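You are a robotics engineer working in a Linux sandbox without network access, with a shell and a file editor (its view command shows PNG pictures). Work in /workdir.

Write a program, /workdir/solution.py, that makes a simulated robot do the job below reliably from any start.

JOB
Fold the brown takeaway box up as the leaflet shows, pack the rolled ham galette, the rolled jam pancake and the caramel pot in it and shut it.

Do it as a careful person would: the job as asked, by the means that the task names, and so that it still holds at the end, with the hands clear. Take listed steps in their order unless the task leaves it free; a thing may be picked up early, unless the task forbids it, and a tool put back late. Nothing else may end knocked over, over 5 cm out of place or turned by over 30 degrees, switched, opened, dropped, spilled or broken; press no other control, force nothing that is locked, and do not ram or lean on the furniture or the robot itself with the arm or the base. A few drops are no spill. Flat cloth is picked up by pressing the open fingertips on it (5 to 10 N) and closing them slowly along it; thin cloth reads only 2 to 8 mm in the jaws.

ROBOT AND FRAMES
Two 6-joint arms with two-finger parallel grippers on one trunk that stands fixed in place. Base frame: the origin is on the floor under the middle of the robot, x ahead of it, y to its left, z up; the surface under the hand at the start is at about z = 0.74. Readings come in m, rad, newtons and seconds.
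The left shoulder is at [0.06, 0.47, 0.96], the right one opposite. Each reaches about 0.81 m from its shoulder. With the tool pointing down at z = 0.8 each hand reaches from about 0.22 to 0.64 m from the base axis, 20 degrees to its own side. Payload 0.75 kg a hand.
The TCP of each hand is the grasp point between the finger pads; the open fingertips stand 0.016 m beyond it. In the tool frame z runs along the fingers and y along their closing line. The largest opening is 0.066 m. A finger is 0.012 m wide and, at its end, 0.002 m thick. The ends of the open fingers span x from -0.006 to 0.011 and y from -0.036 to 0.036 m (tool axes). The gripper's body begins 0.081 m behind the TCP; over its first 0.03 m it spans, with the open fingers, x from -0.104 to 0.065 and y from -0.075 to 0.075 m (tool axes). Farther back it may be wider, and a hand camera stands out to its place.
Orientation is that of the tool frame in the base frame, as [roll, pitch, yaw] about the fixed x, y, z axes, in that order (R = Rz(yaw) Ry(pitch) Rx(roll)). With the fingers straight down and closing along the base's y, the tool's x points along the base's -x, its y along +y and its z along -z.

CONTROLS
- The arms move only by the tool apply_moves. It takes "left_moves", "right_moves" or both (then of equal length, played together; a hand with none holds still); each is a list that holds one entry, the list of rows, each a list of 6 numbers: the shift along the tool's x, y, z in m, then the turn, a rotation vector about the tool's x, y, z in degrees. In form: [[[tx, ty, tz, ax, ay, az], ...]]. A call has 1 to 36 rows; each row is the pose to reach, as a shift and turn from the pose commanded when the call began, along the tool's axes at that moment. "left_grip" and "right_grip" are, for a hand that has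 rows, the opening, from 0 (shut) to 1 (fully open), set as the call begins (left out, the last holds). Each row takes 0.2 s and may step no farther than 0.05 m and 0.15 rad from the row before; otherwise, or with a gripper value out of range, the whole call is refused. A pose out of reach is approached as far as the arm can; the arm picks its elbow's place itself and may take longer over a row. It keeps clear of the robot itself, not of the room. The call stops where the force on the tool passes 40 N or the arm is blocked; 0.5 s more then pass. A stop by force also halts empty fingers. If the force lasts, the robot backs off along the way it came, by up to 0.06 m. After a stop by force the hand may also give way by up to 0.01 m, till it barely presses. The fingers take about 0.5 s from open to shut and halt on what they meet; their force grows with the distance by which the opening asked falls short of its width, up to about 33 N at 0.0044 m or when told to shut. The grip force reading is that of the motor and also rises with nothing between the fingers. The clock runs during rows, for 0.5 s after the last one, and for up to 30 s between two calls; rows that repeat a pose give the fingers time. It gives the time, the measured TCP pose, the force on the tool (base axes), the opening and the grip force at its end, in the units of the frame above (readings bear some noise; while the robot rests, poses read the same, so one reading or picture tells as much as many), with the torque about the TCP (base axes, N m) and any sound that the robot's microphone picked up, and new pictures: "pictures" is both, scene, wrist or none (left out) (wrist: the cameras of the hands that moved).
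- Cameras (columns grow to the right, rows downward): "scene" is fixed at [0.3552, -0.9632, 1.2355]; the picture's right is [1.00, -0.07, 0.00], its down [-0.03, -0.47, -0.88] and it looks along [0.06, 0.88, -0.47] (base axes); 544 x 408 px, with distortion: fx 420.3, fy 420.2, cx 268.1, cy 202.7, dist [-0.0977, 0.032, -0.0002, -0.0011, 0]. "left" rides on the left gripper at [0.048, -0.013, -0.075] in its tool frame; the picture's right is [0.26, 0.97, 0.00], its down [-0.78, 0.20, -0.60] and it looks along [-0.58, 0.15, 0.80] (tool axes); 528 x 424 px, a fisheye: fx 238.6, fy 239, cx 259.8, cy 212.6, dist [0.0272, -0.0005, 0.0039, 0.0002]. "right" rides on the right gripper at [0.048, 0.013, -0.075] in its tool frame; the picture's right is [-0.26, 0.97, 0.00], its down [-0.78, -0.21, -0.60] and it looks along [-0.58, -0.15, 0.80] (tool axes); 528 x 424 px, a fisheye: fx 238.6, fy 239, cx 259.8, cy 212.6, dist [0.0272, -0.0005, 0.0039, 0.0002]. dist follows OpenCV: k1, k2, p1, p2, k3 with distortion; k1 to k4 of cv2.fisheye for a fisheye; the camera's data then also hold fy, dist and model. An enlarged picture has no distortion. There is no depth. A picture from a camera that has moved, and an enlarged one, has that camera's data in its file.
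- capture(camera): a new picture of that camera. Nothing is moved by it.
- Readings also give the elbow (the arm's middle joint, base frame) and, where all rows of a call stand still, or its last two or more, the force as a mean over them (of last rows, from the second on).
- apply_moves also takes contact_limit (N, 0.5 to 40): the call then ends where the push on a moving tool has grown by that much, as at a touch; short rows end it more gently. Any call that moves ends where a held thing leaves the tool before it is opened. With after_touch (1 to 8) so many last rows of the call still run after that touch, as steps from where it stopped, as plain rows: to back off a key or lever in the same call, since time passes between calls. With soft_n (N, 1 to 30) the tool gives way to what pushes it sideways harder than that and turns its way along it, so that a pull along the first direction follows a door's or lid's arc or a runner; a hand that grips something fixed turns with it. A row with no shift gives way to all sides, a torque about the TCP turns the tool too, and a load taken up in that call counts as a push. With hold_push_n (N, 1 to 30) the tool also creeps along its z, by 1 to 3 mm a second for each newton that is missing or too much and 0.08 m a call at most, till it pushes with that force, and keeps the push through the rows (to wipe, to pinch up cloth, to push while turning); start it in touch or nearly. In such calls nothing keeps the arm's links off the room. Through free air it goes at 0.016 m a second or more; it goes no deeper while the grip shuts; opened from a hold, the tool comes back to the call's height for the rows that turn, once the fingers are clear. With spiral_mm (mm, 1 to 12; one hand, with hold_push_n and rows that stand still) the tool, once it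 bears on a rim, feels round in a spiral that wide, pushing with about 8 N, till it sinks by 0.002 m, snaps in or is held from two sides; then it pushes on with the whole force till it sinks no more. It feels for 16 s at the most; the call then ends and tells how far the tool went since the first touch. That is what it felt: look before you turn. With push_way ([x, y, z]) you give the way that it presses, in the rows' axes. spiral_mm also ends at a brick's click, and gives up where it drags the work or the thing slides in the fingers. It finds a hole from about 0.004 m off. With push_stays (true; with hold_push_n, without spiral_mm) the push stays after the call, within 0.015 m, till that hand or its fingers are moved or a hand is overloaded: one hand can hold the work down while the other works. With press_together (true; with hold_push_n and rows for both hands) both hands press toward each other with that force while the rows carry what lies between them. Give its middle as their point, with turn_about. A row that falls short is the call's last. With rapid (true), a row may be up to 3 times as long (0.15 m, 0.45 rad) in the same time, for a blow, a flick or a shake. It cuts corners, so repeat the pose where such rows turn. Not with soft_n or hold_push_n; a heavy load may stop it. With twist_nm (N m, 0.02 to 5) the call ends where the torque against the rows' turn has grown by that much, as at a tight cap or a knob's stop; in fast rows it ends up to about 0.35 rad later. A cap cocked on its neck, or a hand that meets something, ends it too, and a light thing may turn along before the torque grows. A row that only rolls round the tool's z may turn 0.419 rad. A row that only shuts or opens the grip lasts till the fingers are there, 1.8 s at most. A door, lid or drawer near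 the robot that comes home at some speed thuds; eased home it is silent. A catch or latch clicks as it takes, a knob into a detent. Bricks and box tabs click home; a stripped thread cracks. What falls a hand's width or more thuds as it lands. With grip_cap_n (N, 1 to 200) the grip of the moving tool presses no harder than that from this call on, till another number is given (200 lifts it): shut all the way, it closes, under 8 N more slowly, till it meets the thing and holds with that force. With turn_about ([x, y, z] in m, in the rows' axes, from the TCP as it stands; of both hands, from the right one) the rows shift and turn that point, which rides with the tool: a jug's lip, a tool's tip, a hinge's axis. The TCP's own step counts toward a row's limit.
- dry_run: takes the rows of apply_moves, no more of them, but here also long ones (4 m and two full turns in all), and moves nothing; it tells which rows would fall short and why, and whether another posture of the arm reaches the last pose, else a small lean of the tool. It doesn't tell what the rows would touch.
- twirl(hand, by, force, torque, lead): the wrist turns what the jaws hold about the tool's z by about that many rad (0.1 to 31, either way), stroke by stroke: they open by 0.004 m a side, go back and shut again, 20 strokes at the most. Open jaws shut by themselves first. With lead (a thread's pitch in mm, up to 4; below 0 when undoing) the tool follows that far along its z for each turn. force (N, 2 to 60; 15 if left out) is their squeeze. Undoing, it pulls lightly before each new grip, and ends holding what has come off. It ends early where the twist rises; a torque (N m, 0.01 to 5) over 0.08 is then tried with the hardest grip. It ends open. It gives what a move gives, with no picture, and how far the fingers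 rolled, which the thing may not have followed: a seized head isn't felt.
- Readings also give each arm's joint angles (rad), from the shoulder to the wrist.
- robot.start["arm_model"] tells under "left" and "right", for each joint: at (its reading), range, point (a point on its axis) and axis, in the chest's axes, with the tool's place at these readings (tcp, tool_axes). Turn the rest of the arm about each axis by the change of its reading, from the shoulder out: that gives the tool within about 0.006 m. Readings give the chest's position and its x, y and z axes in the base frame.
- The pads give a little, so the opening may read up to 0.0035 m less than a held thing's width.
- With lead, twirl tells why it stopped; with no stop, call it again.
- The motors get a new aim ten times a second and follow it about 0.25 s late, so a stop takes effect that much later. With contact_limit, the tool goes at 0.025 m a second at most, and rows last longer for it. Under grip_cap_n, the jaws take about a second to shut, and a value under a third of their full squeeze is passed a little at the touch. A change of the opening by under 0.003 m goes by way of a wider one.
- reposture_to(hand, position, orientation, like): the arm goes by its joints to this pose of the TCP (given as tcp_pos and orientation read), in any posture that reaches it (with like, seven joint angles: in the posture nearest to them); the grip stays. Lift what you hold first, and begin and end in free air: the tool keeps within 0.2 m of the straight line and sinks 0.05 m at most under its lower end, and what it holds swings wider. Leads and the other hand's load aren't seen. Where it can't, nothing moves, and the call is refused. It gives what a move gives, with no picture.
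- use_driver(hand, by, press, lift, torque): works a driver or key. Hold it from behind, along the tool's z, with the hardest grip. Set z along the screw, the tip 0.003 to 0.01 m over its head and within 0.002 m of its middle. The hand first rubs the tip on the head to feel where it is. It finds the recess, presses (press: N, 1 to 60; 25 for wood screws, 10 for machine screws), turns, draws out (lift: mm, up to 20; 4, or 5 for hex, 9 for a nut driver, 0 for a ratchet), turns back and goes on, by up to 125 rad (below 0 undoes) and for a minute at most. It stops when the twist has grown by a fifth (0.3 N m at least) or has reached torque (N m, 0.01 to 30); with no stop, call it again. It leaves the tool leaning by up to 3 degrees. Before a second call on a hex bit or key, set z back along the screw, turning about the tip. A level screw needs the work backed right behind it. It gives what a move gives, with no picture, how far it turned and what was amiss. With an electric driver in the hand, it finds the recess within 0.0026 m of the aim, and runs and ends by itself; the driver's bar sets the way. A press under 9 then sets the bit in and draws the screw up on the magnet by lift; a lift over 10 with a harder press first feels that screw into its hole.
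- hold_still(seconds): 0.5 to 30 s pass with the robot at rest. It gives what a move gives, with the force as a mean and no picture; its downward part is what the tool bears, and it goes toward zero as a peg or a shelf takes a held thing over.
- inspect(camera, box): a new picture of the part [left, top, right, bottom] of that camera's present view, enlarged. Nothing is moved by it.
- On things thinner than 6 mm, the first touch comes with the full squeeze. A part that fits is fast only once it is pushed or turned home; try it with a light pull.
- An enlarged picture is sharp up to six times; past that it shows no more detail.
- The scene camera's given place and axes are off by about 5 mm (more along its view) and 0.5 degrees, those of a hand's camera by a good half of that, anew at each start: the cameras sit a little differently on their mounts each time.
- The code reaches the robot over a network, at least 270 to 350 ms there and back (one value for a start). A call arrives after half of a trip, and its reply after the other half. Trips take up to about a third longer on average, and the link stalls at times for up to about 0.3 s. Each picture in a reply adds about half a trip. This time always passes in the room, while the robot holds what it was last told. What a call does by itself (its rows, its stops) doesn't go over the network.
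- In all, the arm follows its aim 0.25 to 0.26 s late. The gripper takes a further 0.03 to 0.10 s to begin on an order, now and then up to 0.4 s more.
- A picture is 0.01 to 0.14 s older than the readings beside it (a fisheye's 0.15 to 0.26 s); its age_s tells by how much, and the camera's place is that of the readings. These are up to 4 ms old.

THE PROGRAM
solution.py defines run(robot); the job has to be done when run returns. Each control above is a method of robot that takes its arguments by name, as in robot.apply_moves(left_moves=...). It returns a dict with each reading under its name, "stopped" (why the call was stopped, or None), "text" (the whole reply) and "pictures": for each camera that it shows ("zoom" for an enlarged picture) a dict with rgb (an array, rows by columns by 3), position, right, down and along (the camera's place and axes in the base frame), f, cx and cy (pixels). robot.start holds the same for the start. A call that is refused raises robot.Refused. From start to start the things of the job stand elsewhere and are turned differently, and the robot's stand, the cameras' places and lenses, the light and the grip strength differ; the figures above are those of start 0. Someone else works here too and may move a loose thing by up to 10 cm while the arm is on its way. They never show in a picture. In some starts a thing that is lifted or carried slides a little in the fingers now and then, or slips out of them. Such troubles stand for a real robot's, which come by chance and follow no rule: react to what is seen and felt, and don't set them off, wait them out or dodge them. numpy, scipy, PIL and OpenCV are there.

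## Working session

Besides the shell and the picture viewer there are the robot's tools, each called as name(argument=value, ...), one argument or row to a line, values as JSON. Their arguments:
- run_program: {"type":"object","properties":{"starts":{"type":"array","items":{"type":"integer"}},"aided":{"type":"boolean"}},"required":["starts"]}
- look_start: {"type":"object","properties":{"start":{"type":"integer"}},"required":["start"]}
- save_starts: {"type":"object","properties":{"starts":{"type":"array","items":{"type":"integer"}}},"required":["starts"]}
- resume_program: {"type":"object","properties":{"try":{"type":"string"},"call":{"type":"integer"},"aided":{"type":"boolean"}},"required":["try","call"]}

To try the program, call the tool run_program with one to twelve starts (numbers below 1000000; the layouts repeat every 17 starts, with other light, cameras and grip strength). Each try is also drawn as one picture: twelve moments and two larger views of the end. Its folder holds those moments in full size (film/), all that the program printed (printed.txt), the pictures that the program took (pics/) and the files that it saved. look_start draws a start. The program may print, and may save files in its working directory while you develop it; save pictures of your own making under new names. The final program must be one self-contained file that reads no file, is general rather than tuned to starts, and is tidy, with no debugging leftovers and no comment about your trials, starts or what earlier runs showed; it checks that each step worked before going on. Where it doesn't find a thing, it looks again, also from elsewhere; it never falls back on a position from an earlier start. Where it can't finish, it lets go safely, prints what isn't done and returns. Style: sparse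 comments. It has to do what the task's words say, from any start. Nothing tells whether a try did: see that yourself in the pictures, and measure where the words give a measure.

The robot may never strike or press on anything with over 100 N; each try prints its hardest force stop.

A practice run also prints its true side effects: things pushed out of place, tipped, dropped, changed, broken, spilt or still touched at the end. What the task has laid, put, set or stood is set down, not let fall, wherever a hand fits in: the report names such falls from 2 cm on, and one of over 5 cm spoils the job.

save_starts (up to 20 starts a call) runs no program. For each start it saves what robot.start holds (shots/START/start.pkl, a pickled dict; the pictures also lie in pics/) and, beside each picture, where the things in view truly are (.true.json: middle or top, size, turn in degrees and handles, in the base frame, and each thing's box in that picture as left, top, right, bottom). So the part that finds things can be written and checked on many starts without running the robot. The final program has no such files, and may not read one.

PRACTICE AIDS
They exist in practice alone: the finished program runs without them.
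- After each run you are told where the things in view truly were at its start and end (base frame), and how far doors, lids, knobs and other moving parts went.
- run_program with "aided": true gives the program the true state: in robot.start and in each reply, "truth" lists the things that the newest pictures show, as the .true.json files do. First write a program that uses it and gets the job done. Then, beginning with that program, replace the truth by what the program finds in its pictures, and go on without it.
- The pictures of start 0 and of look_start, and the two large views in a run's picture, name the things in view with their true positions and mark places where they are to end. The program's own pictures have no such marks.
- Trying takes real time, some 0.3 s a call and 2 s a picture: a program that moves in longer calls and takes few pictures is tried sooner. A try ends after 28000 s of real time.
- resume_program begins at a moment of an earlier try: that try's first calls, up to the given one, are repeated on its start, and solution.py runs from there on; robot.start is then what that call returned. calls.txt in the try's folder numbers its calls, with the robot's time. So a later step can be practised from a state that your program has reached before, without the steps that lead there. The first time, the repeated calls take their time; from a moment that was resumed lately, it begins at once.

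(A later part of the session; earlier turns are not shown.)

```bash
cd /workdir && cat job.py && cat core.py
```

```text
PACKING = (0.365, -0.03, 0)


class Job(Packer):
    def set_up(self):
        self.anchor()
        mosaic = self.find_food(FOODS, self.survey())
        borne = np.vstack([food_points(*item) for item in self.food.items()])[:, :2]
        # The floor looks like the table top, so the table is trusted only as near to the robot as things lie on it.
        edge = min(borne[:, 0].min(), self.box[0] - 0.115)
        self.table = KDTree(mosaic.xy[mosaic.bare(borne) & (mosaic.xy[..., 0] > edge)])
        room = box_points(self.shape)[..., 0].max()
        self.stations = {1: [0.355, -0.125, 0], -1: [np.clip(room - 0.112, 0.41, 0.425), -0.125, rad(-7)]}

    def make_room(self):
        self.swing({"right": (np.array([0.33, -0.33, TABLE + 0.17]), tool(180, 0, -10))})
        stops = [self.box, self.stations[1], self.stations[-1]]
        card = card_points(0 * self.shape)
        swept = [card @ rz(p[2]).T + p for a, b in zip(stops, stops[1:]) for p in np.linspace(a, b, 8)]
        lane = np.mgrid[0.268:0.32:0.01, 0:0.21:0.01, 0:1].reshape(3, -1).T
        self.clear_table(KDTree(np.vstack([*swept, lane])[:, :2]))
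        self.rise("left", 130)
        self.swing({"left": (np.array([0.36, 0.07, TABLE + 0.16]), tool(0, 0, 12))})

    def repeat(self, action, done, *outcomes, tries=4):
        """Does the action and looks at the box, till it is seen to have worked."""
        for _ in range(tries):
            try:
                action()
                self.review(*outcomes)
            except Stopped as why:
                print("D stop", why)
                self.withdraw()
                self.review({}, *outcomes)
            if done():
                return
        raise Failed("the card does not stay as folded")

    def hold(self, hand, take, place):
        """Brings the box to a place by one of its walls and presses it down there."""
        if not self.holds(hand):
            take()
        for tolerance in (0.004, 0.015, 0.015):
            if not self.near(place, tolerance):
                self.drag(hand, place)
            self.move({hand: (*self.arms[hand].pose(), -13 * UP)}, wait=1)
            self.locate()
            if self.holds(hand) and self.near(place, 0.015):
                return
        raise Stopped("the box does not follow the hand")

    def hold_side(self, s, *place):
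        self.hold("right", lambda: self.take_side(s), place)

    def hold_front(self, *place):
        self.hold("left", self.take_front, place)

    def fetch_blank(self):
        """Ends with the far back ear pinched and the blank at its station."""
        arm = self.arms["right"]
        for _ in range(4):
            self.make_room()
            p, R, _ = self.at((126, -104, 0), tool(180, 5))
            if p[0] > 0.29 and arm.room(arm.solve(p, R)) > 0.1:
                break
            self.sweep_blank(np.append([0.49, -0.2] - p[:2], 0))
            self.review()
        self.pinch_far_ear()
        self.drag("right", self.stations[1])
        self.locate()
        if not self.near(self.stations[1], 0.03):
            raise Stopped("the blank does not follow the hand")

    def side(self, s):
        station = self.stations[s]

        def start():
            if s > 0:
                self.fetch_blank()
            else:
                if self.box[0] < station[0] - 0.004 or not self.near(station, 0.025):
                    self.hold_side(1, *station)
                # The hand works close to the robot's body here, so a further attempt is made farther out.
                station[0] += 0.005
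                self.press_floor()
                self.let_go("right", 0.04)
                self.pinch_near_ear()
                self.stand_by("left")
            self.start_side(s)

        def fold():
            self.press_floor()
            self.fold_side(s)

        self.repeat(start, lambda: self.angle("side", s) > 15, {("side", s): 25}, tries=6)
        self.repeat(fold, lambda: self.angle("side", s) > 55, {("side", s): 70})

    def front_ear(self, s):
        def fold():
            self.hold_side(-1, 0.365, -0.125, 0)
            self.fold_ear("left", s, 1, tool(0, 0, 38), 151 - 13 * s)

        self.repeat(fold, lambda: self.angle("ear", s, 1) > 50, {("ear", s, 1): 75 - 9 * s})

    def front_wall(self):
        def fold():
            self.hold_side(-1, 0.365, -0.125, 0)
            self.raise_front()

        self.repeat(fold, lambda: self.angle("front") > 28, {"front": 40})

    def inner_wall(self):
        def fold():
            self.hold_side(-1, 0.38, -0.07, 0)
            self.lean_side(-1, 94)
            self.roll_front()
            self.seat_front()

        def seat():
            self.take_front(14)
            self.seat_front()

        sprung = dict(zip(TRAY, (50, 48, 48, 73, 73, 76, 78)))
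        self.repeat(fold, lambda: self.clicks >= 2 or self.angle("front") > 78, dict.fromkeys(TRAY, 90), sprung)
        self.locked = TRAY
        self.press_top(79, 18)
        if self.clicks < 2:
            with suppress(Failed):
                self.repeat(seat, lambda: self.clicks >= 2, tries=2)

    def back_ear(self, s):
        def fold():
            self.hold_front(*PACKING)
            self.fold_ear("right", s, -1, tool(180, 0, -25), 172)

        self.repeat(fold, lambda: self.angle("ear", s, -1) > 60, {("ear", s, -1): 90})

    def back_wall(self):
        def fold():
            self.hold_front(*PACKING)
            self.shape[SLOT["back"]] = 32
            self.raise_back()

        self.repeat(fold, lambda: self.lid_angle() > 22, {"back": 32})

    def wing(self, s):
        def fold():
            self.hold_front(*(PACKING if s > 0 else (0.387, -0.03, 0.1)))
            self.fold_wing(s)

        self.repeat(fold, lambda: self.angle("wing", s) > 87, {"back": 38, ("wing", s): 98})

    def tuck(self):
        def fold():
            self.hold_front(*PACKING)
            self.fold_tuck()

        self.repeat(fold, lambda: self.angle("tuck") > 35, {"back": 26, "lid": 8, "tuck": 53})

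    def take_stock(self):
        if not self.near(PACKING, 0.02):
            self.hold_front(*PACKING)
        if self.holds("left"):
            self.let_go("left", 0.03)
        self.review()
        with suppress(Failed):
            self.find_food(FOODS)

    def check_contents(self):
        """Seen from right above, a thing that leans on the rim sticks out."""
        self.swing({"left": self.at((-25, -12, 150), tool(90, 0, 15))}, wait=1)
        self.follow_box()
        for name in FOODS:
            self.look_again(name)

    def fill(self):
        self.take_stock()
        for _ in range(24):
            if not self.near(PACKING, 0.02):
                self.take_stock()
            if all(map(self.packed, FOODS)):
                self.check_contents()
            names = [name for name in FOODS if not self.packed(name)]
            if not names:
                return
            self.pack(names[0])
        raise Failed("the food could not be brought into the box")

    def close(self):
        def fold():
            self.hold_front(*PACKING)
            self.shut()

        shut, sprung = ({"back": a, "lid": b, "tuck": c} for a, b, c in ((90, 90, 90), (48, 44, 55)))
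        self.repeat(fold, lambda: self.angle("back") + self.angle("lid") > 160, shut, sprung)
        for _ in range(3):
            if self.lid_gap() < 4:
                return
            self.press_top(60, 8)
        raise Failed("the lid stays ajar")

    def attempt(self, stage):
        for _ in range(3):
            try:
                return stage()
            except Stopped as why:
                print("D stage stop", why)
                self.withdraw()
        stage()

    def stages(self):
        both = lambda what, step: [(what, lambda s=s: step(s)) for s in (1, -1)]
        return [("finding the box and the food", self.set_up), *both("sides", self.side), *both("front ears", self.front_ear),
                ("front wall", self.front_wall), ("inner wall", self.inner_wall), *both("back ears", self.back_ear),
                ("back wall", self.back_wall), *both("lid wings", self.wing), ("lid flap", self.tuck),
                ("packing the food", self.fill), ("shutting the lid", self.close)]


def run(robot):
    job = Job(robot)
    stages = job.stages()
    try:
        while stages:
            job.attempt(stages[0][1])
            stages.pop(0)
        if job.clicks < 2:
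            print("The inner wall's tabs were not heard to click home.")
    except (Failed, robot.Refused) as why:
        print(f"Gave up: {why}. Not done: {', '.join(dict(stages))}.")
        with suppress(robot.Refused):
            job.withdraw()
import re
from contextlib import suppress
from itertools import count, islice, product

import cv2
import numpy as np
from scipy.optimize import least_squares
from scipy.spatial import KDTree
from scipy.spatial.transform import Rotation

HANDS = ("left", "right")
UP = np.array([0.0, 0.0, 1.0])
OPENING = 0.066
TIP = np.array([0.0025, 0.0, 0.016])
STIFFNESS = np.array([350.0, 250.0, 250.0, 80.0, 110.0, 30.0])


class Failed(Exception):
    pass


class Stopped(Failed):
    pass


def unit(v):
    v = np.asarray(v, float)
    return v / np.linalg.norm(v)


def rot(v):
    return cv2.Rodrigues(np.asarray(v, float))[0]


def log(R):
    return Rotation.from_matrix(R).as_rotvec()


def rx(a):
    c, s = np.cos(a), np.sin(a)
    return np.array([[1, 0, 0], [0, c, -s], [0, s, c]])


def ry(a):
    c, s = np.cos(a), np.sin(a)
    return np.array([[c, 0, s], [0, 1, 0], [-s, 0, c]])


def rz(a):
    c, s = np.cos(a), np.sin(a)
    return np.array([[c, -s, 0], [s, c, 0], [0, 0, 1]])


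def frame(z, y):
    z = unit(z)
    y = unit(y - z * (z @ y))
    return np.column_stack([np.cross(y, z), y, z])


def read_pose(reply, hand):
    R = Rotation.from_euler("xyz", reply[hand + "_orientation"]).as_matrix()
    return np.array(reply[hand + "_tcp_pos"], float), R


def hand_balls():
    """Spheres (tool frame) that cover the gripper's body, its cameras and the wrist."""
    balls = [(x, y, -93, 14) for x in (-8, 8) for y in range(-63, 64, 18)]
    balls += [(0, 0, z, 36) for z in range(-125, -215, -25)]
    balls += [(50, y, -82, 18) for y in (-12, 12)]
    balls += [(x, y, -115, 22) for x in (-45, -68, -90) for y in (-6, 6)]
    return np.array(balls) / 1000


def finger_balls():
    """Spheres that cover the finger on the tool's +y, from its pad outward."""
    balls = []
    for back in (6, 14, 24, 36, 50, 66, 82):
        r = min(1.5 + 0.47 * back, 26) / 2
        half = min(5.5 + 0.34 * back, 27)
        balls += [(x + 2.5 * (back < 40), r, 16 - back, r) for x in (r - half, 0, half - r)]
    return np.array(balls) / 1000


BODY, FINGER = hand_balls(), finger_balls()


class Arm:
    """Kinematics, calibration and servo state of one arm."""

    def __init__(self, start, hand):
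        model = start["arm_model"][hand]
        P = np.array(model["point"])
        self.hand = hand
        self.shoulder = P[1] + np.round(start["chest position"], 3)
        self.upper = np.linalg.norm(P[3] - P[1])
        self.fore = np.linalg.norm(P[5] - P[3])
        self.tool = np.linalg.norm(model["tcp"] - P[5])
        out = unit((P[5] - P[1]) * [1, 1, 0])
        self.limits = np.delete(model["range"], 2, 0)
        self.bend = np.arctan2((P[3] - P[1]) @ out, (P[3] - P[1])[2]) - model["at"][1]
        # joint zeros (6), camera mount (6), arm base (6)
        self.cal = np.zeros(18)
        self.bias = np.zeros(6)
        self.grey = None
        self.width = start[hand + "_gripper_width"]
        self.q = self.ik(*read_pose(start, hand))
        self.stay()

    def stay(self):
        self.aim, self.way = self.q, np.zeros(6)
        self.order(self.q, np.zeros(3))

    def chain(self, q):
        A = rz(q[0])
        elbow = self.shoulder + A @ ry(q[1] + self.bend)[:, 2] * self.upper
        F = A @ ry(q[1] + q[2])
        wrist = elbow + F[:, 2] * self.fore
        R = F @ rz(q[3]) @ ry(q[4]) @ rz(q[5])
        return wrist + R[:, 2] * self.tool, R, elbow, wrist

    def ik(self, p, R):
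        a, b = self.upper, self.fore
        d = p - R[:, 2] * self.tool - self.shoulder
        drop = np.arccos(d[2] / np.linalg.norm(d))
        L = min(np.linalg.norm(d), a + b - 1e-5)
        upper = drop - np.arccos((a * a + L * L - b * b) / (2 * a * L))
        fore = drop + np.arccos((b * b + L * L - a * a) / (2 * b * L))
        waist = np.arctan2(d[1], d[0])
        M = (rz(waist) @ ry(fore)).T @ R
        return np.array([waist, upper - self.bend, fore - upper + self.bend, np.arctan2(M[1, 2], M[0, 2]),
                         np.arccos(np.clip(M[2, 2], -1, 1)), np.arctan2(M[2, 1], -M[2, 0])])

    def pose(self, q=None, cal=None):
        """Where the TCP truly is at these joint readings."""
        cal = self.cal if cal is None else cal
        p, R = self.chain((self.q if q is None else q) + cal[:6])[:2]
        B = rot(cal[12:15])
        return B @ (p - self.shoulder) + self.shoulder + cal[15:], B @ R

    def tip(self, q=None):
        p, R = self.pose(q)
        return p + R @ TIP

    def solve(self, p, R):
        B = rot(self.cal[12:15]).T
        return self.ik(B @ (p - self.shoulder - self.cal[15:]) + self.shoulder, B @ R) - self.cal[:6]

    def balls(self, q, width):
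        p, R = self.pose(q)
        finger = FINGER + [0, width / 2, 0, 0]
        hand = np.vstack([finger, finger * [1, -1, 1, 1], BODY])
        hand[:, :3] = hand[:, :3] @ R.T + p
        elbow, wrist = self.chain(q + self.cal[:6])[2:]
        return np.vstack([hand, np.column_stack([np.linspace(elbow, wrist, 9), np.full(9, 0.036)])])

    def room(self, q):
        """Least distance of the joints from their limits and from the stretched elbow."""
        return min((q - self.limits[:, 0]).min(), (self.limits[:, 1] - q).min(), q[2] - self.bend - 0.2)

    def lead(self, q, way):
        """How far the command has to run ahead of the joints against friction, sag and the push."""
        p, R, elbow, wrist = self.chain(q)
        out = rz(q[0])[:, 0]
        e, w, t = ((x - self.shoulder) @ out for x in (elbow, wrist, wrist + 0.07 * R[:, 2]))
        load = 9.8 * np.array([0, 0.91 * e + 0.375 * w + 0.75 * t, 0.375 * (w - e) + 0.75 * (t - e), 0, 0, 0])
        friction = np.array([2, 4.2 + 1.45 * load[1], 7.3, 3.5, 3.5, 3.5])
        side = rz(q[0])[:, 1]
        F = rz(q[0]) @ ry(q[1] + q[2])
        axes = np.array([UP, side, side, F[:, 2], F @ rz(q[3])[:, 1], R[:, 2]])
        levers = p + R @ TIP - np.array([self.shoulder, self.shoulder, elbow, wrist, wrist, wrist])
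        give = np.cross(axes, levers) @ self.push / STIFFNESS
        return 1e-3 * (friction * way - 2.8 * load) + self.bias + give

    def order(self, q, push):
        self.way = np.clip(self.way + (q - self.aim) / 0.0015, -1, 1)
        self.aim, self.push = q, push
        self.cmd = self.chain(q + self.lead(q, self.way))[:2]
        return self.cmd


class Hands:
    """Moves both arms along paths of true poses."""

    def __init__(self, robot):
        self.robot = robot
        self.arms = {h: Arm(robot.start, h) for h in HANDS}
        self.reply = robot.start
        self.clicks = 0

    def call(self, name, **args):
        reply = getattr(self.robot, name)(**args)
        self.clicks += str(reply.get("heard")).count("click")
        if "left_tcp_pos" in reply:
            self.reply = reply
            for hand, arm in self.arms.items():
                arm.q = arm.ik(*read_pose(reply, hand))
        return reply

    def anchor(self):
        """Rows are relative to the robot's last command; at the start and after a stop this makes that command known."""
        for hand, arm in self.arms.items():
            angles = Rotation.from_matrix(arm.cmd[1]).as_euler("xyz")
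            try:
                for _ in range(3):
                    if not self.call("reposture_to", hand=hand, position=arm.cmd[0].tolist(), orientation=angles.tolist(),
                                     like=self.reply[hand + "_joint angles"])["stopped"]:
                        break
            except self.robot.Refused:
                arm.cmd = read_pose(self.reply, hand)

    def halt(self, hands, why):
        for h in hands:
            self.arms[h].stay()
        self.anchor()
        raise Stopped(why)

    def move(self, paths, step=0.02, turn=0.1, **args):
        """Straight lines through (position, axes[, push]); the hands pass their n-th poses together."""
        paths = {h: p if isinstance(p, list) else [p] for h, p in paths.items()}
        at = {h: (*a.pose(a.aim), a.push) for h, a in self.arms.items()}
        rows = {h: [] for h in paths}
        for i in range(max(map(len, paths.values()))):
            to = {h: (*p[min(i, len(p) - 1)], np.zeros(3))[:3] for h, p in paths.items()}
            legs = {h: (to[h][0] - at[h][0], log(at[h][1].T @ to[h][1]), to[h][2] - at[h][2]) for h in paths}
            n = max((np.linalg.norm(leg, axis=1) / [step, turn, 6.0]).max() for leg in legs.values())
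            n = max(1, int(np.ceil(n - 1e-6)))
            for h, (d, w, df) in legs.items():
                p, R, f = at[h]
                rows[h] += [(self.arms[h].solve(p + d * t, R @ rot(w * t)), f + df * t) for t in np.arange(1, n + 1) / n]
            at = to
        return self.play(rows, **args)

    def swing(self, goals, **args):
        """Straight lines of the fingertips through free air; the wrist turns by its joints."""
        ends = {h: self.arms[h].solve(*g[:2]) for h, g in goals.items()}
        tips = {h: (self.arms[h].tip(self.arms[h].aim), g[0] + g[1] @ TIP) for h, g in goals.items()}
        n = 2 + int(max(max(np.abs(ends[h] - self.arms[h].aim)[[0, 3, 4, 5]].sum() / 0.12,
                            np.linalg.norm(tips[h][1] - tips[h][0]) / 0.03) for h in goals))
        rows = {h: [] for h in goals}
        for h, (a, b) in tips.items():
            arm = self.arms[h]
            for t in np.append(np.arange(1, n) / n, [1 - 0.3 / n, 1]):
                R = arm.pose(arm.aim + (ends[h] - arm.aim) * t)[1]
                rows[h].append((arm.solve(a + (b - a) * t - R @ TIP, R), np.zeros(3)))
        return self.play(rows, free=True, **args)

    def play(self, rows, wait=0, free=False, grip=None, **args):
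        length = max(map(len, rows.values())) + wait
        rows = {h: r + [r[-1]] * (length - len(r)) for h, r in rows.items()}
        for h, r in rows.items():
            if min(self.arms[h].room(q) for q, _ in r) < 0:
                raise Stopped(f"the {h} arm does not reach that far")
        begin = {h: self.arms[h].cmd for h in rows}
        orders = {h: [] for h in rows}
        for i in range(length):
            legs = {}
            for h in rows:
                p0, R0 = self.arms[h].cmd
                p, R = self.arms[h].order(*rows[h][i])
                legs[h] = p0, R0, p - p0, log(R0.T @ R)
            n = 1 + int(max((np.linalg.norm(leg[2:], axis=1) / [0.048, 0.145]).max() for leg in legs.values()))
            for h, (p0, R0, d, w) in legs.items():
                orders[h] += [(p0 + d * t, R0 @ rot(w * t)) for t in np.arange(1, n + 1) / n]
        for h, width in (grip or {}).items():
            self.arms[h].width = width
            args[h + "_grip"] = float(np.clip(width / OPENING, 0, 1))
        reply = self.send(begin, orders, **args)
        if free:
            for h in rows:
                arm = self.arms[h]
                if np.linalg.norm(arm.tip() - arm.tip(arm.aim)) > 0.018:
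                    self.halt(rows, f"something is in the {h} hand's way")
                arm.bias += 0.6 * np.clip(arm.aim - arm.q, -0.012, 0.012)
        return reply

    def send(self, begin, orders, carrying=False, pictures=None, **args):
        """Card that leaves the fingers while it is folded is no reason to stop, unless it was being carried."""
        for calls in count():
            request = dict(args)
            left = max(map(len, orders.values()))
            if pictures and left <= 36:
                request["pictures"] = pictures
            for h, (p0, R0) in begin.items():
                request[h + "_moves"] = [[np.append(R0.T @ (p - p0), np.degrees(log(R0.T @ R))).tolist()
                                          for p, R in orders[h][:36]]]
            reply = self.call("apply_moves", **request)
            stop, done = reply["stopped"], min(left, 36)
            if "out of reach" in reply["text"] or stop and ("held thing" not in stop or carrying or calls > 12):
                self.halt(orders, stop or "a pose was out of reach")
            if stop and (row := re.search(r"row (\d+)", stop)):
                done = max(int(row[1]) - 1, 1)
            for h in orders:
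                self.arms[h].cmd = orders[h][done - 1]
            if stop:
                self.anchor()
                done -= 1
            if done == left:
                return reply
            begin = {h: self.arms[h].cmd for h in orders}
            orders = {h: rows[done:] for h, rows in orders.items()}

    def width(self, hand):
        return self.reply[hand + "_gripper_width"]
```

```bash
cd /workdir && cat dev.py; ls runs/087_start57 runs/087_start57/pics | head -80; cat runs/087_start57/printed.txt | tail -30; cat mo.py
```

```text
import pickle, copy, os, re, time, traceback
np.set_printoptions(precision=4,suppress=True,linewidth=170,legacy='1.25')
SHORT={'front wall':'F','wall top':'T','inner wall':'I','right side':'Sn','left side':'Sp','right front ear':'EFn','left front ear':'EFp','back wall':'B','right back ear':'EBn','left back ear':'EBp','lid':'L','right lid wing':'Wn','left lid wing':'Wp','lid flap':'K'}
KEY={'F':'front','T':'rim','I':'inner','B':'back','L':'lid','K':'tuck','Sn':('side',-1),'Sp':('side',1),'Wn':('wing',-1),'Wp':('wing',1),'EFn':('ear',-1,1),'EFp':('ear',1,1),'EBn':('ear',-1,-1),'EBp':('ear',1,-1)}
FOODN={'rolled ham galette':'galette','rolled jam pancake':'pancake','caramel pot':'pot'}
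def angles(r):
    return {SHORT[x['name'][19:]]:round(x['now']) for x in r.get('truth') or [] if x['name'][19:] in SHORT}
def foods(r):
    return {FOODN[x['name']]:(*x['centre'],x['yaw'],x['tilt']) for x in r.get('truth') or [] if x['name'] in FOODN}
def true_box(r):
    T={x['name'][19:]:x for x in r.get('truth') or [] if x['name'].startswith('brown')}
    ref={'':(0,0),'front wall':(0,84),'right side':(-94,0),'left side':(94,0),'back wall':(0,-84)}
    ks=[k for k in ref if k in T]
    if len(ks)<2: return None
    A=np.array([complex(*ref[k]) for k in ks])*1e-3;B=np.array([complex(*T[k]['pivot' if k else 'centre'][:2]) for k in ks])
    a=np.angle(((B-B.mean())*np.conj(A-A.mean())).sum()); c=B.mean()-A.mean()*np.exp(1j*a)
    return np.array([c.real,c.imag,a])
def where(): return '/'.join([f.name for f in traceback.extract_stack() if f.name not in('move','swing','play','run','<module>','settle','where','send','call','go','look','dry','main','rise','locate','mark','seq','<lambda>','<listcomp>','anchor','_run_code','_run_module_as_main')][-2:])
class Dev(Job):
    def __init__(s,robot):
        super().__init__(robot); s.tbox=true_box(robot.start); s.n=0; s.ang=angles(robot.start); s.tfood=foods(robot.start); s.shown={}
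        s.log=[(0,'start',{},robot.start,None,None)]; s.scene=robot.start.get('pictures',{}).get('scene')
    def state(s):
        if DRY: return
        x=copy.deepcopy(({h:a.__dict__ for h,a in s.arms.items()},{k:v for k,v in s.__dict__.items() if k not in('robot','arms','log','reply','scene','views','table') and not callable(v)}))
        x[1]['table']=s.__dict__.get('table'); return x
    def call(s,name,**k):
        try: r=super().call(name,**k); s.n+=1
        except Exception as e: print('REFUSED',s.n,name,repr(e)[:200]); raise
        b=true_box(r)
        if b is not None: s.tbox=s.map(b)
        s.ang.update(angles(r)); s.tfood.update({k:s.mapf(f) for k,f in foods(r).items()})
        s.log.append((s.n,name,k,{a:b for a,b in r.items() if a!='pictures' or name!='inspect'},s.state(),where()))
        for l in r['text'].split('\n'):
            if 'out of reach' in l or not re.match(r'(left|right|chest|time|stops so far|[0-9.]+ times|$|taken|[Aa] new|[Nn]ew pic)',l): print('   >>',s.n,where().split('/')[-1],'held' if 'held thing' in l else l[:100])
        return r
    def play(s,rows,**k):
        n=max(map(len,rows.values())); g=k.get('grip') or {}; m={}
        for i in range(n):
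            Q={h:rows[h][min(i,len(rows[h])-1)][0] if h in rows else a.aim for h,a in s.arms.items()}
            Bs={h:a.balls(Q[h],max(a.width,g.get(h,0))) for h,a in s.arms.items()}
            A,B=Bs.values(); c={'arms':(np.linalg.norm(A[:,None,:3]-B[:,:3],axis=2)-A[:,None,3]-B[:,3]).min()}
            for h in rows:
                A=Bs[h]; c[h[0]+'table']=(A[42:,2]-A[42:,3]).min()-0.743
                c[h[0]+'plat']=(np.hypot(np.maximum(A[:,0]-0.18,0),np.maximum(np.abs(A[:,2]-0.80)-0.03,0))-A[:,3]).min()
                c[h[0]+'room']=s.arms[h].room(Q[h])/4
            m={k_:min(v,m.get(k_,9)) for k_,v in c.items()}
        bad={k_:int(v*1e3) for k_,v in m.items() if v<(0.012 if 'room' not in k_ else 0.03)}
        if bad: print('  !!',s.n+1,where(),bad)
        if DRY and min(v for k_,v in m.items() if 'room' in k_)<0:
            for h in rows: print('     q',h,min((q for q,_ in rows[h]),key=s.arms[h].room).round(2)); s.arms[h].room=lambda q:1
            r=super().play(rows,**k)
            for h in rows: del s.arms[h].room
            return r
        return super().play(rows,**k)
    def resume(s,d,n):
        L=pickle.load(open(f'/workdir/runs/{d}/log.pkl','rb')); e=[x for x in L if x[0]==n][-1]
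        [s.arms[h].__dict__.update(e[4][0][h]) for h in HANDS]; s.__dict__.update(e[4][1]); s.log=[L[0]]; s.scene=L[0][3]['pictures']['scene']
        if DRY: s.robot.r={k:v for k,v in e[3].items() if k!='truth'}
        s.anchor()
    def mark(s,tag,h=None,pt=TIP,at=(0,0,60),rad=0.17):
        if MARK is True or any(m in where() for m in MARK): s.zoom(at,rad,tag=(tag,s.reply[h+'_gripper_width']) if h else tag,h=h,pt=pt)
    def point(s,tag=''):
        s.log.append((s.n,'point',{},{k:v for k,v in s.reply.items() if k!='pictures'},s.state(),tag)); print('=%d'%s.n,tag)
    def save(s): pickle.dump(s.log,open('log.pkl','wb'))
    def tip(s,h,pt=TIP):
        p,R=s.arms[h].pose(); return np.round(rz(s.tbox[2]).T@(p+R@pt-[*s.tbox[:2],0.74])*1e3,1)
    def changed(s):
        o={k:v for k,v in s.ang.items() if abs(v-s.shown.get(k,0))>2}; s.shown.update(o); return ' '.join('%s%d'%kv for kv in o.items())
    def zoom(s,uvz=(0,0,30),rad=0.2,tag='',h=None,pt=TIP):
        if DRY: return
        c=s.scene; d=s.at(uvz,np.eye(3),np.zeros(3))[0]-c['position']; z=d@c['along']
        u=d@c['right']/z*c['f']+c['cx']; v=d@c['down']/z*c['f']+c['cy']; k=rad/z*c['f']
        r=s.call('inspect',camera='scene',box=[int(max(0,u-k)),int(max(0,v-k*.75)),int(min(544,u+k)),int(min(408,v+k*.75))])
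        im=r['pictures']['zoom']['rgb'][:,:,::-1].copy(); cv2.putText(im,str(tag),(3,35),0,0.6,(0,255,0),2); cv2.imwrite('z%03d.png'%s.n,im)
        print('#%d'%s.n,tag,s.changed(),'box',np.round(s.tbox*[1e3,1e3,57.3],1),*((s.tip(h,pt),s.reply[h+'_ft_force']) if h else ()))
    def survey(s):
        v=s.calibration_views() if DRY else super().survey()
        s.gauge()
        for x in v if not DRY else (): x.p,x.R=x.place()
        return v
    def locate(s,*outcomes):
        if DRY:
            for k,a in (outcomes or [{}])[0].items(): s.shape[SLOT[k]]=a
            return
        before=s.shape.copy(); f=None
        try: f=super().locate(*outcomes)
        finally:
            s.log.append((s.n,'locate',dict(hands=HANDS,bent=outcomes,before=before,tbox=s.tbox,ang=dict(s.ang)),{k:v for k,v in s.reply.items() if k!='pictures'},s.state(),where()))
            e=rz(-s.tbox[2])@(s.box-s.tbox)*[1e3,1e3,57.3]; now={**angles(s.log[-3][3]),**angles(s.log[-2][3])}
            off={k:(round(s.shape[SLOT[KEY[k]]]),a) for k,a in now.items() if abs(s.shape[SLOT[KEY[k]]]-a)>(12 if k[0] in 'EIT' else 7)}
            ch=s.changed()
            if ch or off or not f or f.share<0.85 or np.abs(e*[1,1,2.5]).max()>2: print('L%d'%s.n,ch,'@%d %d %.0f'%tuple(s.tbox*[1e3,1e3,57.3]),'e %.0f %.0f %.1f'%tuple(e),'%d %.2f'%(f.hit.sum(),f.share) if f and f.share<0.9 else '' if f else 'LOST',off or '')
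        return f
    def width(s,h):
        if not DRY: return super().width(h)
        w=where()
        return 0.046 if '_ear' in w and 'fold' not in w and 'front' not in w and 'back' not in w else 0.045 if 'carry' in w else 0.0084 if h=='left' else 0.002
    def holds(s,h):
        return super().holds(h) and (not DRY or any(f.name=='take_flap' for f in traceback.extract_stack()) or s.arms[h].tip(s.arms[h].aim)[2]<0.77 and np.abs(s.local(s.arms[h].tip(s.arms[h].aim))).max()>70)
    def find_food(s,names,views=()):
        if not DRY:
            n=s.n; r=super().find_food(names,views); print('FF%d-%d'%(n,s.n),*[(aligned(k,f,[0,0,rad(s.tfood[k][3])])*[1e3,1e3,57.3]-np.array(s.tfood[k])[[0,1,3]]*[1e3,1e3,1]).round().astype(int) for k,f in s.food.items()],'.'); return r
        if s.food: return
        s.food={k:np.array([f[0],f[1],rad(f[3])]) for k,f in s.tfood.items()}
        class M:
            xy=np.moveaxis(np.mgrid[0.16:0.8:CELL,-0.3:0.56:CELL],0,-1)
            def bare(f): return M.xy[...,1]<s.tbox[1]+0.5
        return M
    def look_again(s,name,*hands):
        if DRY: return True
        r=super().look_again(name,*hands); t=s.tfood[name]; e=s.food[name]-[t[0],t[1],rad(t[3])]
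        print('F%d'%s.n,name,'true',np.round(np.array(t)*[1e3,1e3,1e3,1,1]).astype(int),'uv',np.round(rz(-s.tbox[2])[:2,:2]@(t[:2]-s.tbox[:2])*1e3),'err %d %d %d'%(e[0]*1e3,e[1]*1e3,np.degrees(wrap(e[2],np.pi))*(name!='pot')),r); return r
    def carry(s,name,turn,hold,end,height,tilt):
        print('D carry',name,np.round(s.food[name]*[1e3,1e3,57.3]),'->',np.round(end*[1e3,1e3,57.3]),'lean %d off %d'%(np.degrees(np.arccos(-hold[1][2,2])),(hold[0]+hold[1]@TIP)[0]*1e3),'cpu %d'%time.process_time())
        super().carry(name,turn,hold,end,height,tilt)
    def spot(s,name,place,lift=0.0):
        if DRY: return place
        seen=super().spot(name,place,lift); t=s.tfood[name]; B=rz(-place[2])
        if 'look_again' not in where(): print('S%d'%s.n,name[:3],'lift %d'%(lift*1e3),'seen',None if seen is None else (B@(seen-place)*[1e3,1e3,57]).round().astype(int),'true',(B[:2,:2]@(t[:2]-place[:2])*1e3).round().astype(int),'z %.0f tilt %d'%((t[2]-TABLE-lift)*1e3,t[4]))
        return seen
    def rake(s,name):
        print('D rake',name); super().rake(name)
        if DRY:
            p=s.food[name]; home=(s.arms['left'].shoulder-[*p[:2],0])@rz(p[2]); s.food[name]=p+rz(p[2])@V*np.sign(home[1])*0.012+UP*0.5*np.sign(home[0]*home[1])
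    def sweep_blank(s,goal):
        print('D sweep',s.box); super().sweep_blank(goal)
        if DRY: s.box=s.box+goal*0.5
    def gauge(s):
        """maps the truth into the calibrated frame (diagnostics only)"""
        if DRY or 'G' in s.__dict__: return
        print('gauge',*np.round((s.tbox-s.box)*[1e3,1e3,57.3],1)); s.G=s.tbox,s.box; s.tbox=s.box; s.tfood={k:s.mapf(f) for k,f in s.tfood.items()}
    def map(s,p):
        if 'G' not in s.__dict__: return np.array(p)
        t,c=s.G; return rz(c[2]-t[2])@(np.array(p)-t)+c
    def mapf(s,f):
        p=s.map([f[0],f[1],rad(f[3])]); return p[0],p[1],f[2],np.degrees(p[2]),f[4]
MARK=();HELP=True
DRY=bool(os.environ.get('DRY'))
class Fake:
    def __init__(s,n):
        import json
        s.start=pickle.load(open(f'/workdir/shots/{n}/start.pkl','rb')); s.r=dict(s.start)
        s.start['truth']=sum((json.load(open(f'/workdir/shots/{n}/pics/000_{c}.true.json'))['things'] for c in('scene','left','right')),[])
    def __getattr__(s,name):
        def f(**k):
            s.r=dict(s.r,stopped=None,text='time'); s.r['time']+=1+0.2*max(len(k.get(h+'_moves',[[]])[0]) for h in HANDS)
            for h,a in s.b.arms.items():
                p,R=a.chain(a.aim)[:2]; s.r[h+'_tcp_pos']=p; s.r[h+'_orientation']=Rotation.from_matrix(R).as_euler('xyz'); s.r[h+'_gripper_width']=0.045 if k.get('grip_cap_n')==12 else a.width; s.r[h+'_ft_force']=s.r[h+'_ft_torque']=[0,0,0]
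            return s.r
        return f
NAMES='set up,far side,near side,far front ear,near front ear,front wall,inner wall,far back ear,near back ear,back wall,far wing,near wing,tuck,fill,close'.split(',')
def seq(b,first='set up',last=''):
    on=False
    for name,(_,f) in zip(NAMES,b.stages()):
        on|=name==first
        if on: b.attempt(f); b.point(name)
        if name==last: break
def dry():
    global search,View
    View=lambda *a: None
    for n in eval(os.environ['DRY']):
        print('D start',n); r=Fake(n); r.b=b=Dev(r)
        search=lambda *a: np.r_[b.tbox[:2],TABLE,0,0,b.tbox[2],np.zeros(14)]
        go(b); print('D time',round(r.r['time']))
def run(robot):
    b=Dev(robot)
    import contextlib
    with open('out.txt','w',buffering=1) as f, contextlib.redirect_stdout(f):
        try: go(b)
        except Exception as e: print('EXC',b.n,repr(e),[f.name+':'+f.line[:60] for f in traceback.extract_tb(e.__traceback__) if f.name not in('run','move','play','call','_answer','go','send')])
        finally: b.save()
runs/087_start57:
calls.txt
film
film.png
log.pkl
out.txt
pics
printed.txt
solution.py

runs/087_start57/pics:
399_right.json
399_right.png
403_left.json
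403_left.png
404_right.json
404_right.png
409_left.json
409_left.png
410_right.json
410_right.png
413_left.json
413_left.png
414_right.json
414_right.png
422_left.json
422_left.png
423_right.json
423_right.png
426_left.json
426_left.png
430_left.json
430_left.png
435_left.json
435_left.png
440_left.json
440_left.png
441_right.json
441_right.png
442_left.json
442_left.png
446_left.json
446_left.png
448_left.json
448_left.png
452_left.json
452_left.png
459_left.json
459_left.png
463_left.json
463_left.png
467_left.json
467_left.png
471_left.json
471_left.png
475_left.json
475_left.png
479_left.json
479_left.png
482_left.json
482_left.png
485_left.json
485_left.png
489_left.json
489_left.png
493_left.json
493_left.png
497_left.json
497_left.png
500_left.json
500_left.png
503_left.json
503_left.png
507_left.json
507_left.png
511_left.json
511_left.png
exec(open('lv.py').read().split("if __name__")[0])
def survey_views(L):
    e=[x for x in L if x[1]=='point'][0]
    class R: start=L[0][3]
    b=Job(R); [b.arms[h].__dict__.update(copy.deepcopy(e[4][0][h])) for h in HANDS]; b.__dict__.update(e[4][1])
    return b,[mkview(x[3],h,b.arms) for x in L if 0<x[0]<=e[0] and x[1]=='apply_moves' and x[3].get('pictures') for h in HANDS]
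if __name__=='__main__':
    ims=[]
    for r in sys.argv[1:]:
        b,vs=survey_views(load(r)); m=Mosaic(vs,b.shape,(0.16,-0.3),(0.84,0.56)); R,G,B,box,seen=m.blend(0)
        im=np.dstack([B,G,R]).clip(0,255).astype(np.uint8).copy()
        cv2.drawContours(im,cv2.findContours(m.bare().astype(np.uint8),cv2.RETR_LIST,cv2.CHAIN_APPROX_NONE)[0],-1,(0,255,0),1)
        im=im[::-1,::-1].copy(); cv2.putText(im,r[9:],(3,20),0,0.6,(0,255,255),2); ims.append(im)
    mont(ims,'/tmp/m.png',3,1)
```

```bash
cd /workdir && cat runs/087_start57/out.txt | tail -40; cat lv.py; cat mont.py; sed -n '/^ *45[0-9]/p' runs/087_start57/calls.txt | cut -c1-200
```

```text
L362  @364 -29 -0 e 0 15 -0.0 171 0.73 
L366  @366 -46 0 e 0 12 0.1 221 0.86 
FF374-385 [ 4 -9 13] [ -1 -10   8] [1 1 0] .
F392 pancake true [318 -37 755 -90   0] uv [-49.  10.] err 2 -2 2 False
D carry pot [516. 149.   0.] -> [365. -45. 180.] lean 32 off -3 cpu 10
F396 pot true [515 148 749  11   0] uv [150. 193.] err 0 1 0 True
S398 pot lift 0 seen [ 0 -1  0] true [-1 -1] z 9 tilt 0
S402 pot lift 14 seen None true [ 4 -3] z 7 tilt 1
   >> 403 carry held
D carry stop stopped in row 9 (left hand): the held thing left the tool; the commanded pose is now the measured one
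FF409-416 [ 3 -9 13] [ 2 -3  3] [5 1 0] .
F417 pot true [523 229 749   1 180] uv [158. 274.] err 5 1 0 False
D carry pot [528. 230. 180.] -> [365. -45. 180.] lean 32 off -3 cpu 11
FF420-428 [ 3 -9 13] [ 2 -3  3] [5 1 0] .
F429 pot true [523 229 749   1 180] uv [158. 274.] err 5 1 0 True
S431 pot lift 0 seen None true [5 1] z 9 tilt 180
EXC 458 Failed('the pot was not found') ['seq:if on: b.attempt(f); b.point(name)', 'attempt:return stage()', 'fill:self.pack(names[0])', 'pack:self.carry(name, *plan)', 'carry:super().carry(name,turn,hold,end,height,tilt)', 'carry:if not self.reach_for(name, turn, hold):', 'reach_for:if not self.look_again(name):', 'look_again:r=super().look_again(name,*hands); t=s.tfood[name]; e=s.food', 'look_again:self.find_food([name])', "find_food:n=s.n; r=super().find_food(names,views); print('FF%d-%d'%(n,", 'find_food:raise Failed(f"the {names[0]} was not found")']
# lv.py RUN n1,n2.. [refit]: draws the views of these locate calls
exec(open('/workdir/off.py').read()); exec(open('/workdir/dev.py').read())
def load(run): return pickle.load(open(glob.glob('/workdir/runs/'+run+'*')[0]+'/log.pkl','rb'))
def setup(L,n,kind='locate'):
    i=[i for i,e in enumerate(L) if e[0]==n and e[1]==kind and e[4]][0]; e=L[i]
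    class R: start=L[0][3]
    b=Job(R); [b.arms[h].__dict__.update(copy.deepcopy(e[4][0][h])) for h in HANDS]; b.__dict__.update({k:copy.copy(v) for k,v in e[4][1].items() if k!='table'}); b.reply=e[3]
    pics={}
    for x in L[i-3:i]: pics.update(x[3].get('pictures') or {})
    b.look=lambda h: View(dict(b.reply,pictures=pics),h,b.arms)
    return b,e[2]
if __name__=='__main__':
    L=load(sys.argv[1]); ims=[]
    for n in eval(sys.argv[2]+','):
        b,k=setup(L,n); print(n,{a:(round(b.shape[SLOT[KEY[a]]]),t) for a,t in k['ang'].items() if abs(b.shape[SLOT[KEY[a]]]-t)>4})
        ims+=[draw(b.look(h),b.shape,f'{n} {h}',True) for h in k['hands']]
    mont(ims,'/tmp/m.png',2 if len(ims)<5 else 3,1 if len(ims)<5 else 0.8)
import sys,cv2,numpy as np
out,cols,sc=sys.argv[1],int(sys.argv[2]),float(sys.argv[3]); ims=[]
for f in sys.argv[4:]:
    im=cv2.imread(f); im=cv2.resize(im,None,fx=sc,fy=sc,interpolation=cv2.INTER_AREA); cv2.putText(im,f.split('/')[-1][:-4],(2,9),0,0.33,(0,255,255),1); ims.append(im)
cols=min(cols,len(ims)); H=max(i.shape[0] for i in ims); W=max(i.shape[1] for i in ims); M=np.zeros((H*-(-len(ims)//cols),W*cols,3),np.uint8)
for k,i in enumerate(ims): M[k//cols*H:k//cols*H+i.shape[0],k%cols*W:k%cols*W+i.shape[1]]=i
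cv2.imwrite(out,M)
450 1023.6 s apply_moves
451 1023.9 s capture
452 1025.5 s apply_moves
453 1029.6 s apply_moves
454 1029.9 s capture
455 1031.5 s apply_moves
456 1039.5 s apply_moves
457 1041.4 s apply_moves
458 1041.7 s capture
```

```bash
cd /workdir && cat watch.py
```

```text
def tool(jaws, lean_u=0.0, lean_v=0.0):
    """Fingers down and closing along the bearing `jaws`; the wrist leans toward +u and +v (degrees)."""
    upright = frame(-UP, rz(rad(jaws))[:, 0])
    a, b = ry(rad(lean_u)), rx(-rad(lean_v))
    return (a @ b if abs(upright[0, 1]) > 0.7 else b @ a) @ upright


def finger(R, toward, width=OPENING):
    """The fingertip that lies on the given side, in the tool frame."""
    return TIP + [0, np.sign(R[:, 1] @ toward) * width / 2, 0]


def along_chain(start, way, lengths, angles):
    """End point and outward normal of panels that hinge one on the other."""
    p, total = np.array(start, float), 0.0
    for length, angle in zip(lengths, angles):
        total += rad(angle)
        p = p + length * (way * np.cos(total) + UP * np.sin(total))
    return p, way * np.sin(total) - UP * np.cos(total)


# Jaw bearing, leans (degrees), shift and height (mm) of the left and the right hand for each calibration picture.
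POSTURES = [
    ((90, 10, 0, -30, 0, 210), (90, 10, 0, -30, 0, 210)),
    ((150, 0, 0, -10, 20, 190), (90, 0, 35, -50, -80, 110)),
    ((110, -15, 30, -50, -20, 110), (60, -15, 0, -40, -30, 130)),
    ((90, 10, 62, -50, -30, 120), (90, 10, -55, -50, 20, 120)),
    ((45, 15, 20, -30, 0, 140), (135, -15, -20, -30, 0, 140)),
    ((0, 0, 38, 20, -40, 90), (180, 0, -28, 0, 20, 90)),
    ((0, -25, 5, 20, 20, 130), (180, 30, 0, -40, -20, 100)),
    ((0, 10, -15, -30, 110, 170), (180, -30, 0, 30, -20, 100)),
    ((-50, 0, 10, 0, 40, 150), (225, 0, -10, 10, -20, 140)),
    ((-90, -20, 20, 50, 20, 160), (270, 0, -45, 30, 0, 110)),
]


class Watcher(Hands):
    """Keeps track of the box."""

    def __init__(self, robot):
        super().__init__(robot)
        self.shape = np.zeros(5 + len(PANELS))
        self.locked = []
        self.food = {}

    @property
    def box(self):
        return self.shape[FLAT]

    @box.setter
    def box(self, place):
        self.shape[FLAT] = place

    def at(self, uvz, R, point=TIP, push=(0, 0, 0)):
        """The tool pose that puts a point of the tool at a place of the box frame (mm)."""
        B = rz(self.box[2])
        return np.array([*self.box[:2], TABLE]) + B @ uvz / 1000 - B @ R @ point, B @ R, B @ np.array(push, float)

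    def local(self, points):
        return 1000 * (points - self.shape[:3]) @ rz(self.box[2])

    def near(self, place, tolerance):
        return np.linalg.norm((self.box - place) * [1, 1, 0.15]) < tolerance

    def rise(self, hand, height, **args):
        arm = self.arms[hand]
        p, R = arm.pose(arm.aim)
        self.move({hand: (p + UP * max(TABLE + height / 1000 - arm.tip(arm.aim)[2], 0), R)}, **args)

    def look(self, hand):
        picture = self.call("capture", camera=hand)["pictures"]
        return View(dict(self.reply, pictures=picture), hand, self.arms)

    def calibration_views(self):
        views, places = [], {"left": (0.36, 0.12), "right": (0.36, -0.22)}
        for postures in POSTURES:
            goals = {}
            for h, posture in zip(HANDS, postures):
                R = tool(*posture[:3])
                goals[h] = np.add([*places[h], TABLE], np.divide(posture[3:], 1000)) - R @ TIP, R
            reply = self.swing(goals, grip=dict.fromkeys(HANDS, OPENING), wait=1, pictures="wrist")
            views += [View(reply, h, self.arms) for h in HANDS]
            if len(views) == 2:
                self.shape[:6] = 0.39, -0.15, TABLE, 0, 0, 0
                self.shape = search(views, self.shape, 0.18, 0.21, 72)
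                x, y = np.clip(self.box[:2], [0.34, -0.13], [0.39, -0.05])
                places = {"left": (x, y + 0.17), "right": (x, y - 0.16)}
        return views

    def survey(self):
        """Finds the flat blank and calibrates both arms on it."""
        sigma = np.append(np.repeat([0.03, 0.1], 3), np.zeros(len(PANELS) - 1))
        for _ in range(3):
            views = self.calibration_views()
            for again in (False, True):
                guesses = [self.shape if again else search([view], self.shape, 0.06, 0.06, 12) for view in views]
                pairs = [(view, Fit([view], guess, sigma)) for view, guess in zip(views, guesses)]
                pairs = [(view, fit) for view, fit in pairs if fit.share > 0.75 and fit.hit.sum() > 45]
                if len(pairs) < 8:
                    break
                self.shape, misfit = calibrate(self.arms, *zip(*pairs))
                print("D", self.box, misfit.round(1), [f.hit.sum() for _, f in pairs])
                for view in views:
                    view.p, view.R = view.place()
                agree = [view.arm.hand for (view, _), m in zip(pairs, misfit) if m < 4]
                if again and min(map(agree.count, HANDS)) >= 6:
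                    return views
        raise Failed("the flat box was not found")

    def rough_fit(self, views, guess, unsure, loose):
        """Slides and bends the shape, one number at a time, to where it covers most card."""
        def score(s):
            return coverage(views, s) - 6 * np.abs(s - guess)[6:].sum()

        bends = [(SLOT[name], np.arange(0, 121, 8) - guess[SLOT[name]]) for name in unsure]
        slides = [(0, np.arange(-3, 4) * 0.005), (1, np.arange(-3, 4) * 0.005), (5, np.arange(-3, 4) * 0.035)]
        sways = [(6 + i, np.arange(-3, 4) * 4) for i in np.flatnonzero(loose)]
        shape = guess
        for i, steps in bends + slides + sways + slides:
            shape = max((shape + step * np.eye(len(shape))[i] for step in [0, *steps]), key=score)
        return shape

    def locate(self, *outcomes):
        """Measures the box anew; each outcome gives likely angles of the panels that were just worked on."""
        views, fits = [self.look(h) for h in HANDS], []
        for view, (name, place) in product(views, self.food.items()):
            view.hide(np.vstack([food_points(name, place) - z * UP for z in (0, FOODS[name][2])]))
        u, _, z = self.local(self.arms["right"].tip())
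        square = self.locked + [("side", np.sign(u))] * bool(self.holds("right") and z < 30)
        options = [(bent, ()) for bent in outcomes or [{}]]
        options += [(bent, bent) for bent in outcomes if bent and sum(map(bool, outcomes)) == 1]
        for reach in (0, 0.12):
            for bent, unsure in options:
                guess, known = self.shape.copy(), {**bent, **dict.fromkeys(square, 90)}
                guess[[SLOT[name] for name in known]] = list(known.values())
                loose = [guess[SLOT["back" if n == "lid" else n]] > 5 and n not in square for n in list(PANELS)[1:]]
                sigma = np.append([0.01, 0.01, 0.0007, 0.003, 0.003, 0.05], np.where(loose, 8, 0.7))
                if reach:
                    guess = search(views, guess, reach, reach, 30)
                fits.append(Fit(views, self.rough_fit(views, guess, unsure, loose), sigma, (0.002, 0.002, 0.001)))
            fit = max(fits, key=lambda fit: fit.merit)
            if fit.share > 0.75 or any(map(self.holds, HANDS)):
                break
        if fit.share < 0.5:
            raise Stopped("the box is not seen")
        self.shape = fit.shape
        self.shape[2:5] = TABLE, 0, 0
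        return fit

    def angle(self, *name):
        return self.shape[SLOT[name if len(name) > 1 else name[0]]]

    def lid_angle(self):
        return self.angle("back") + 0.72 * self.angle("lid")

    def hover(self, hand, pose, width):
        """Goes to a pose above the box, and follows the box if it was moved meanwhile."""
        for _ in range(3):
            before = self.box
            self.swing({hand: pose()}, grip={hand: width}, grip_cap_n=200, wait=1)
            self.locate()
            if self.near(before, 0.006):
                return

    def holds(self, hand):
        return self.arms[hand].width == 0 and self.width(hand) > 0.0008

    def stand_by(self, *hands, height=0):
        """Takes the hands up and back to where their cameras overlook the box."""
        x, y = np.clip(self.box[:2], [0.33, -0.16], [0.42, 0])
        raised = np.interp(self.lid_angle(), [5, 10, 40, 80], [0, 100, 100, 170])
        places = {"left": ((0, 170, 130 + height), tool(0, 0, 12)),
                  "right": ((0, -170 - 0.3 * raised, 130 + max(raised, height)), tool(180, 0, -10))}
        for h in hands:
            self.rise(h, 75)
        goals = {h: (np.divide(p, 1000) + [x, y, TABLE] - R @ TIP, R) for h, (p, R) in places.items() if h in hands}
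        self.swing(goals, grip=dict.fromkeys(hands, OPENING), grip_cap_n=200, wait=1)

    def review(self, *outcomes):
        for height in (0, 90, 40):
            try:
                self.stand_by(*(h for h in HANDS if not self.holds(h)), height=height)
                return self.locate(*outcomes)
            except Stopped:
                self.withdraw()
        raise Failed("the box is not seen")

    def let_go(self, hand, width):
        self.move({hand: self.arms[hand].pose()})
        self.move({hand: self.arms[hand].pose()}, grip={hand: width}, grip_cap_n=200, wait=2)
        self.rise(hand, 75)

    def withdraw(self):
        """Frees both hands, the upper one first, wherever they were stopped."""
        for h, arm in sorted(self.arms.items(), key=lambda item: -item[1].tip()[2]):
            p, R = arm.pose()
            for back in (0, 0.04, 0.09):
                width = min(self.width(h) + 0.01, OPENING)
                with suppress(Stopped):
                    self.move({h: (p - back * R[:, 2], R)}, grip={h: width}, grip_cap_n=200, wait=1)
```

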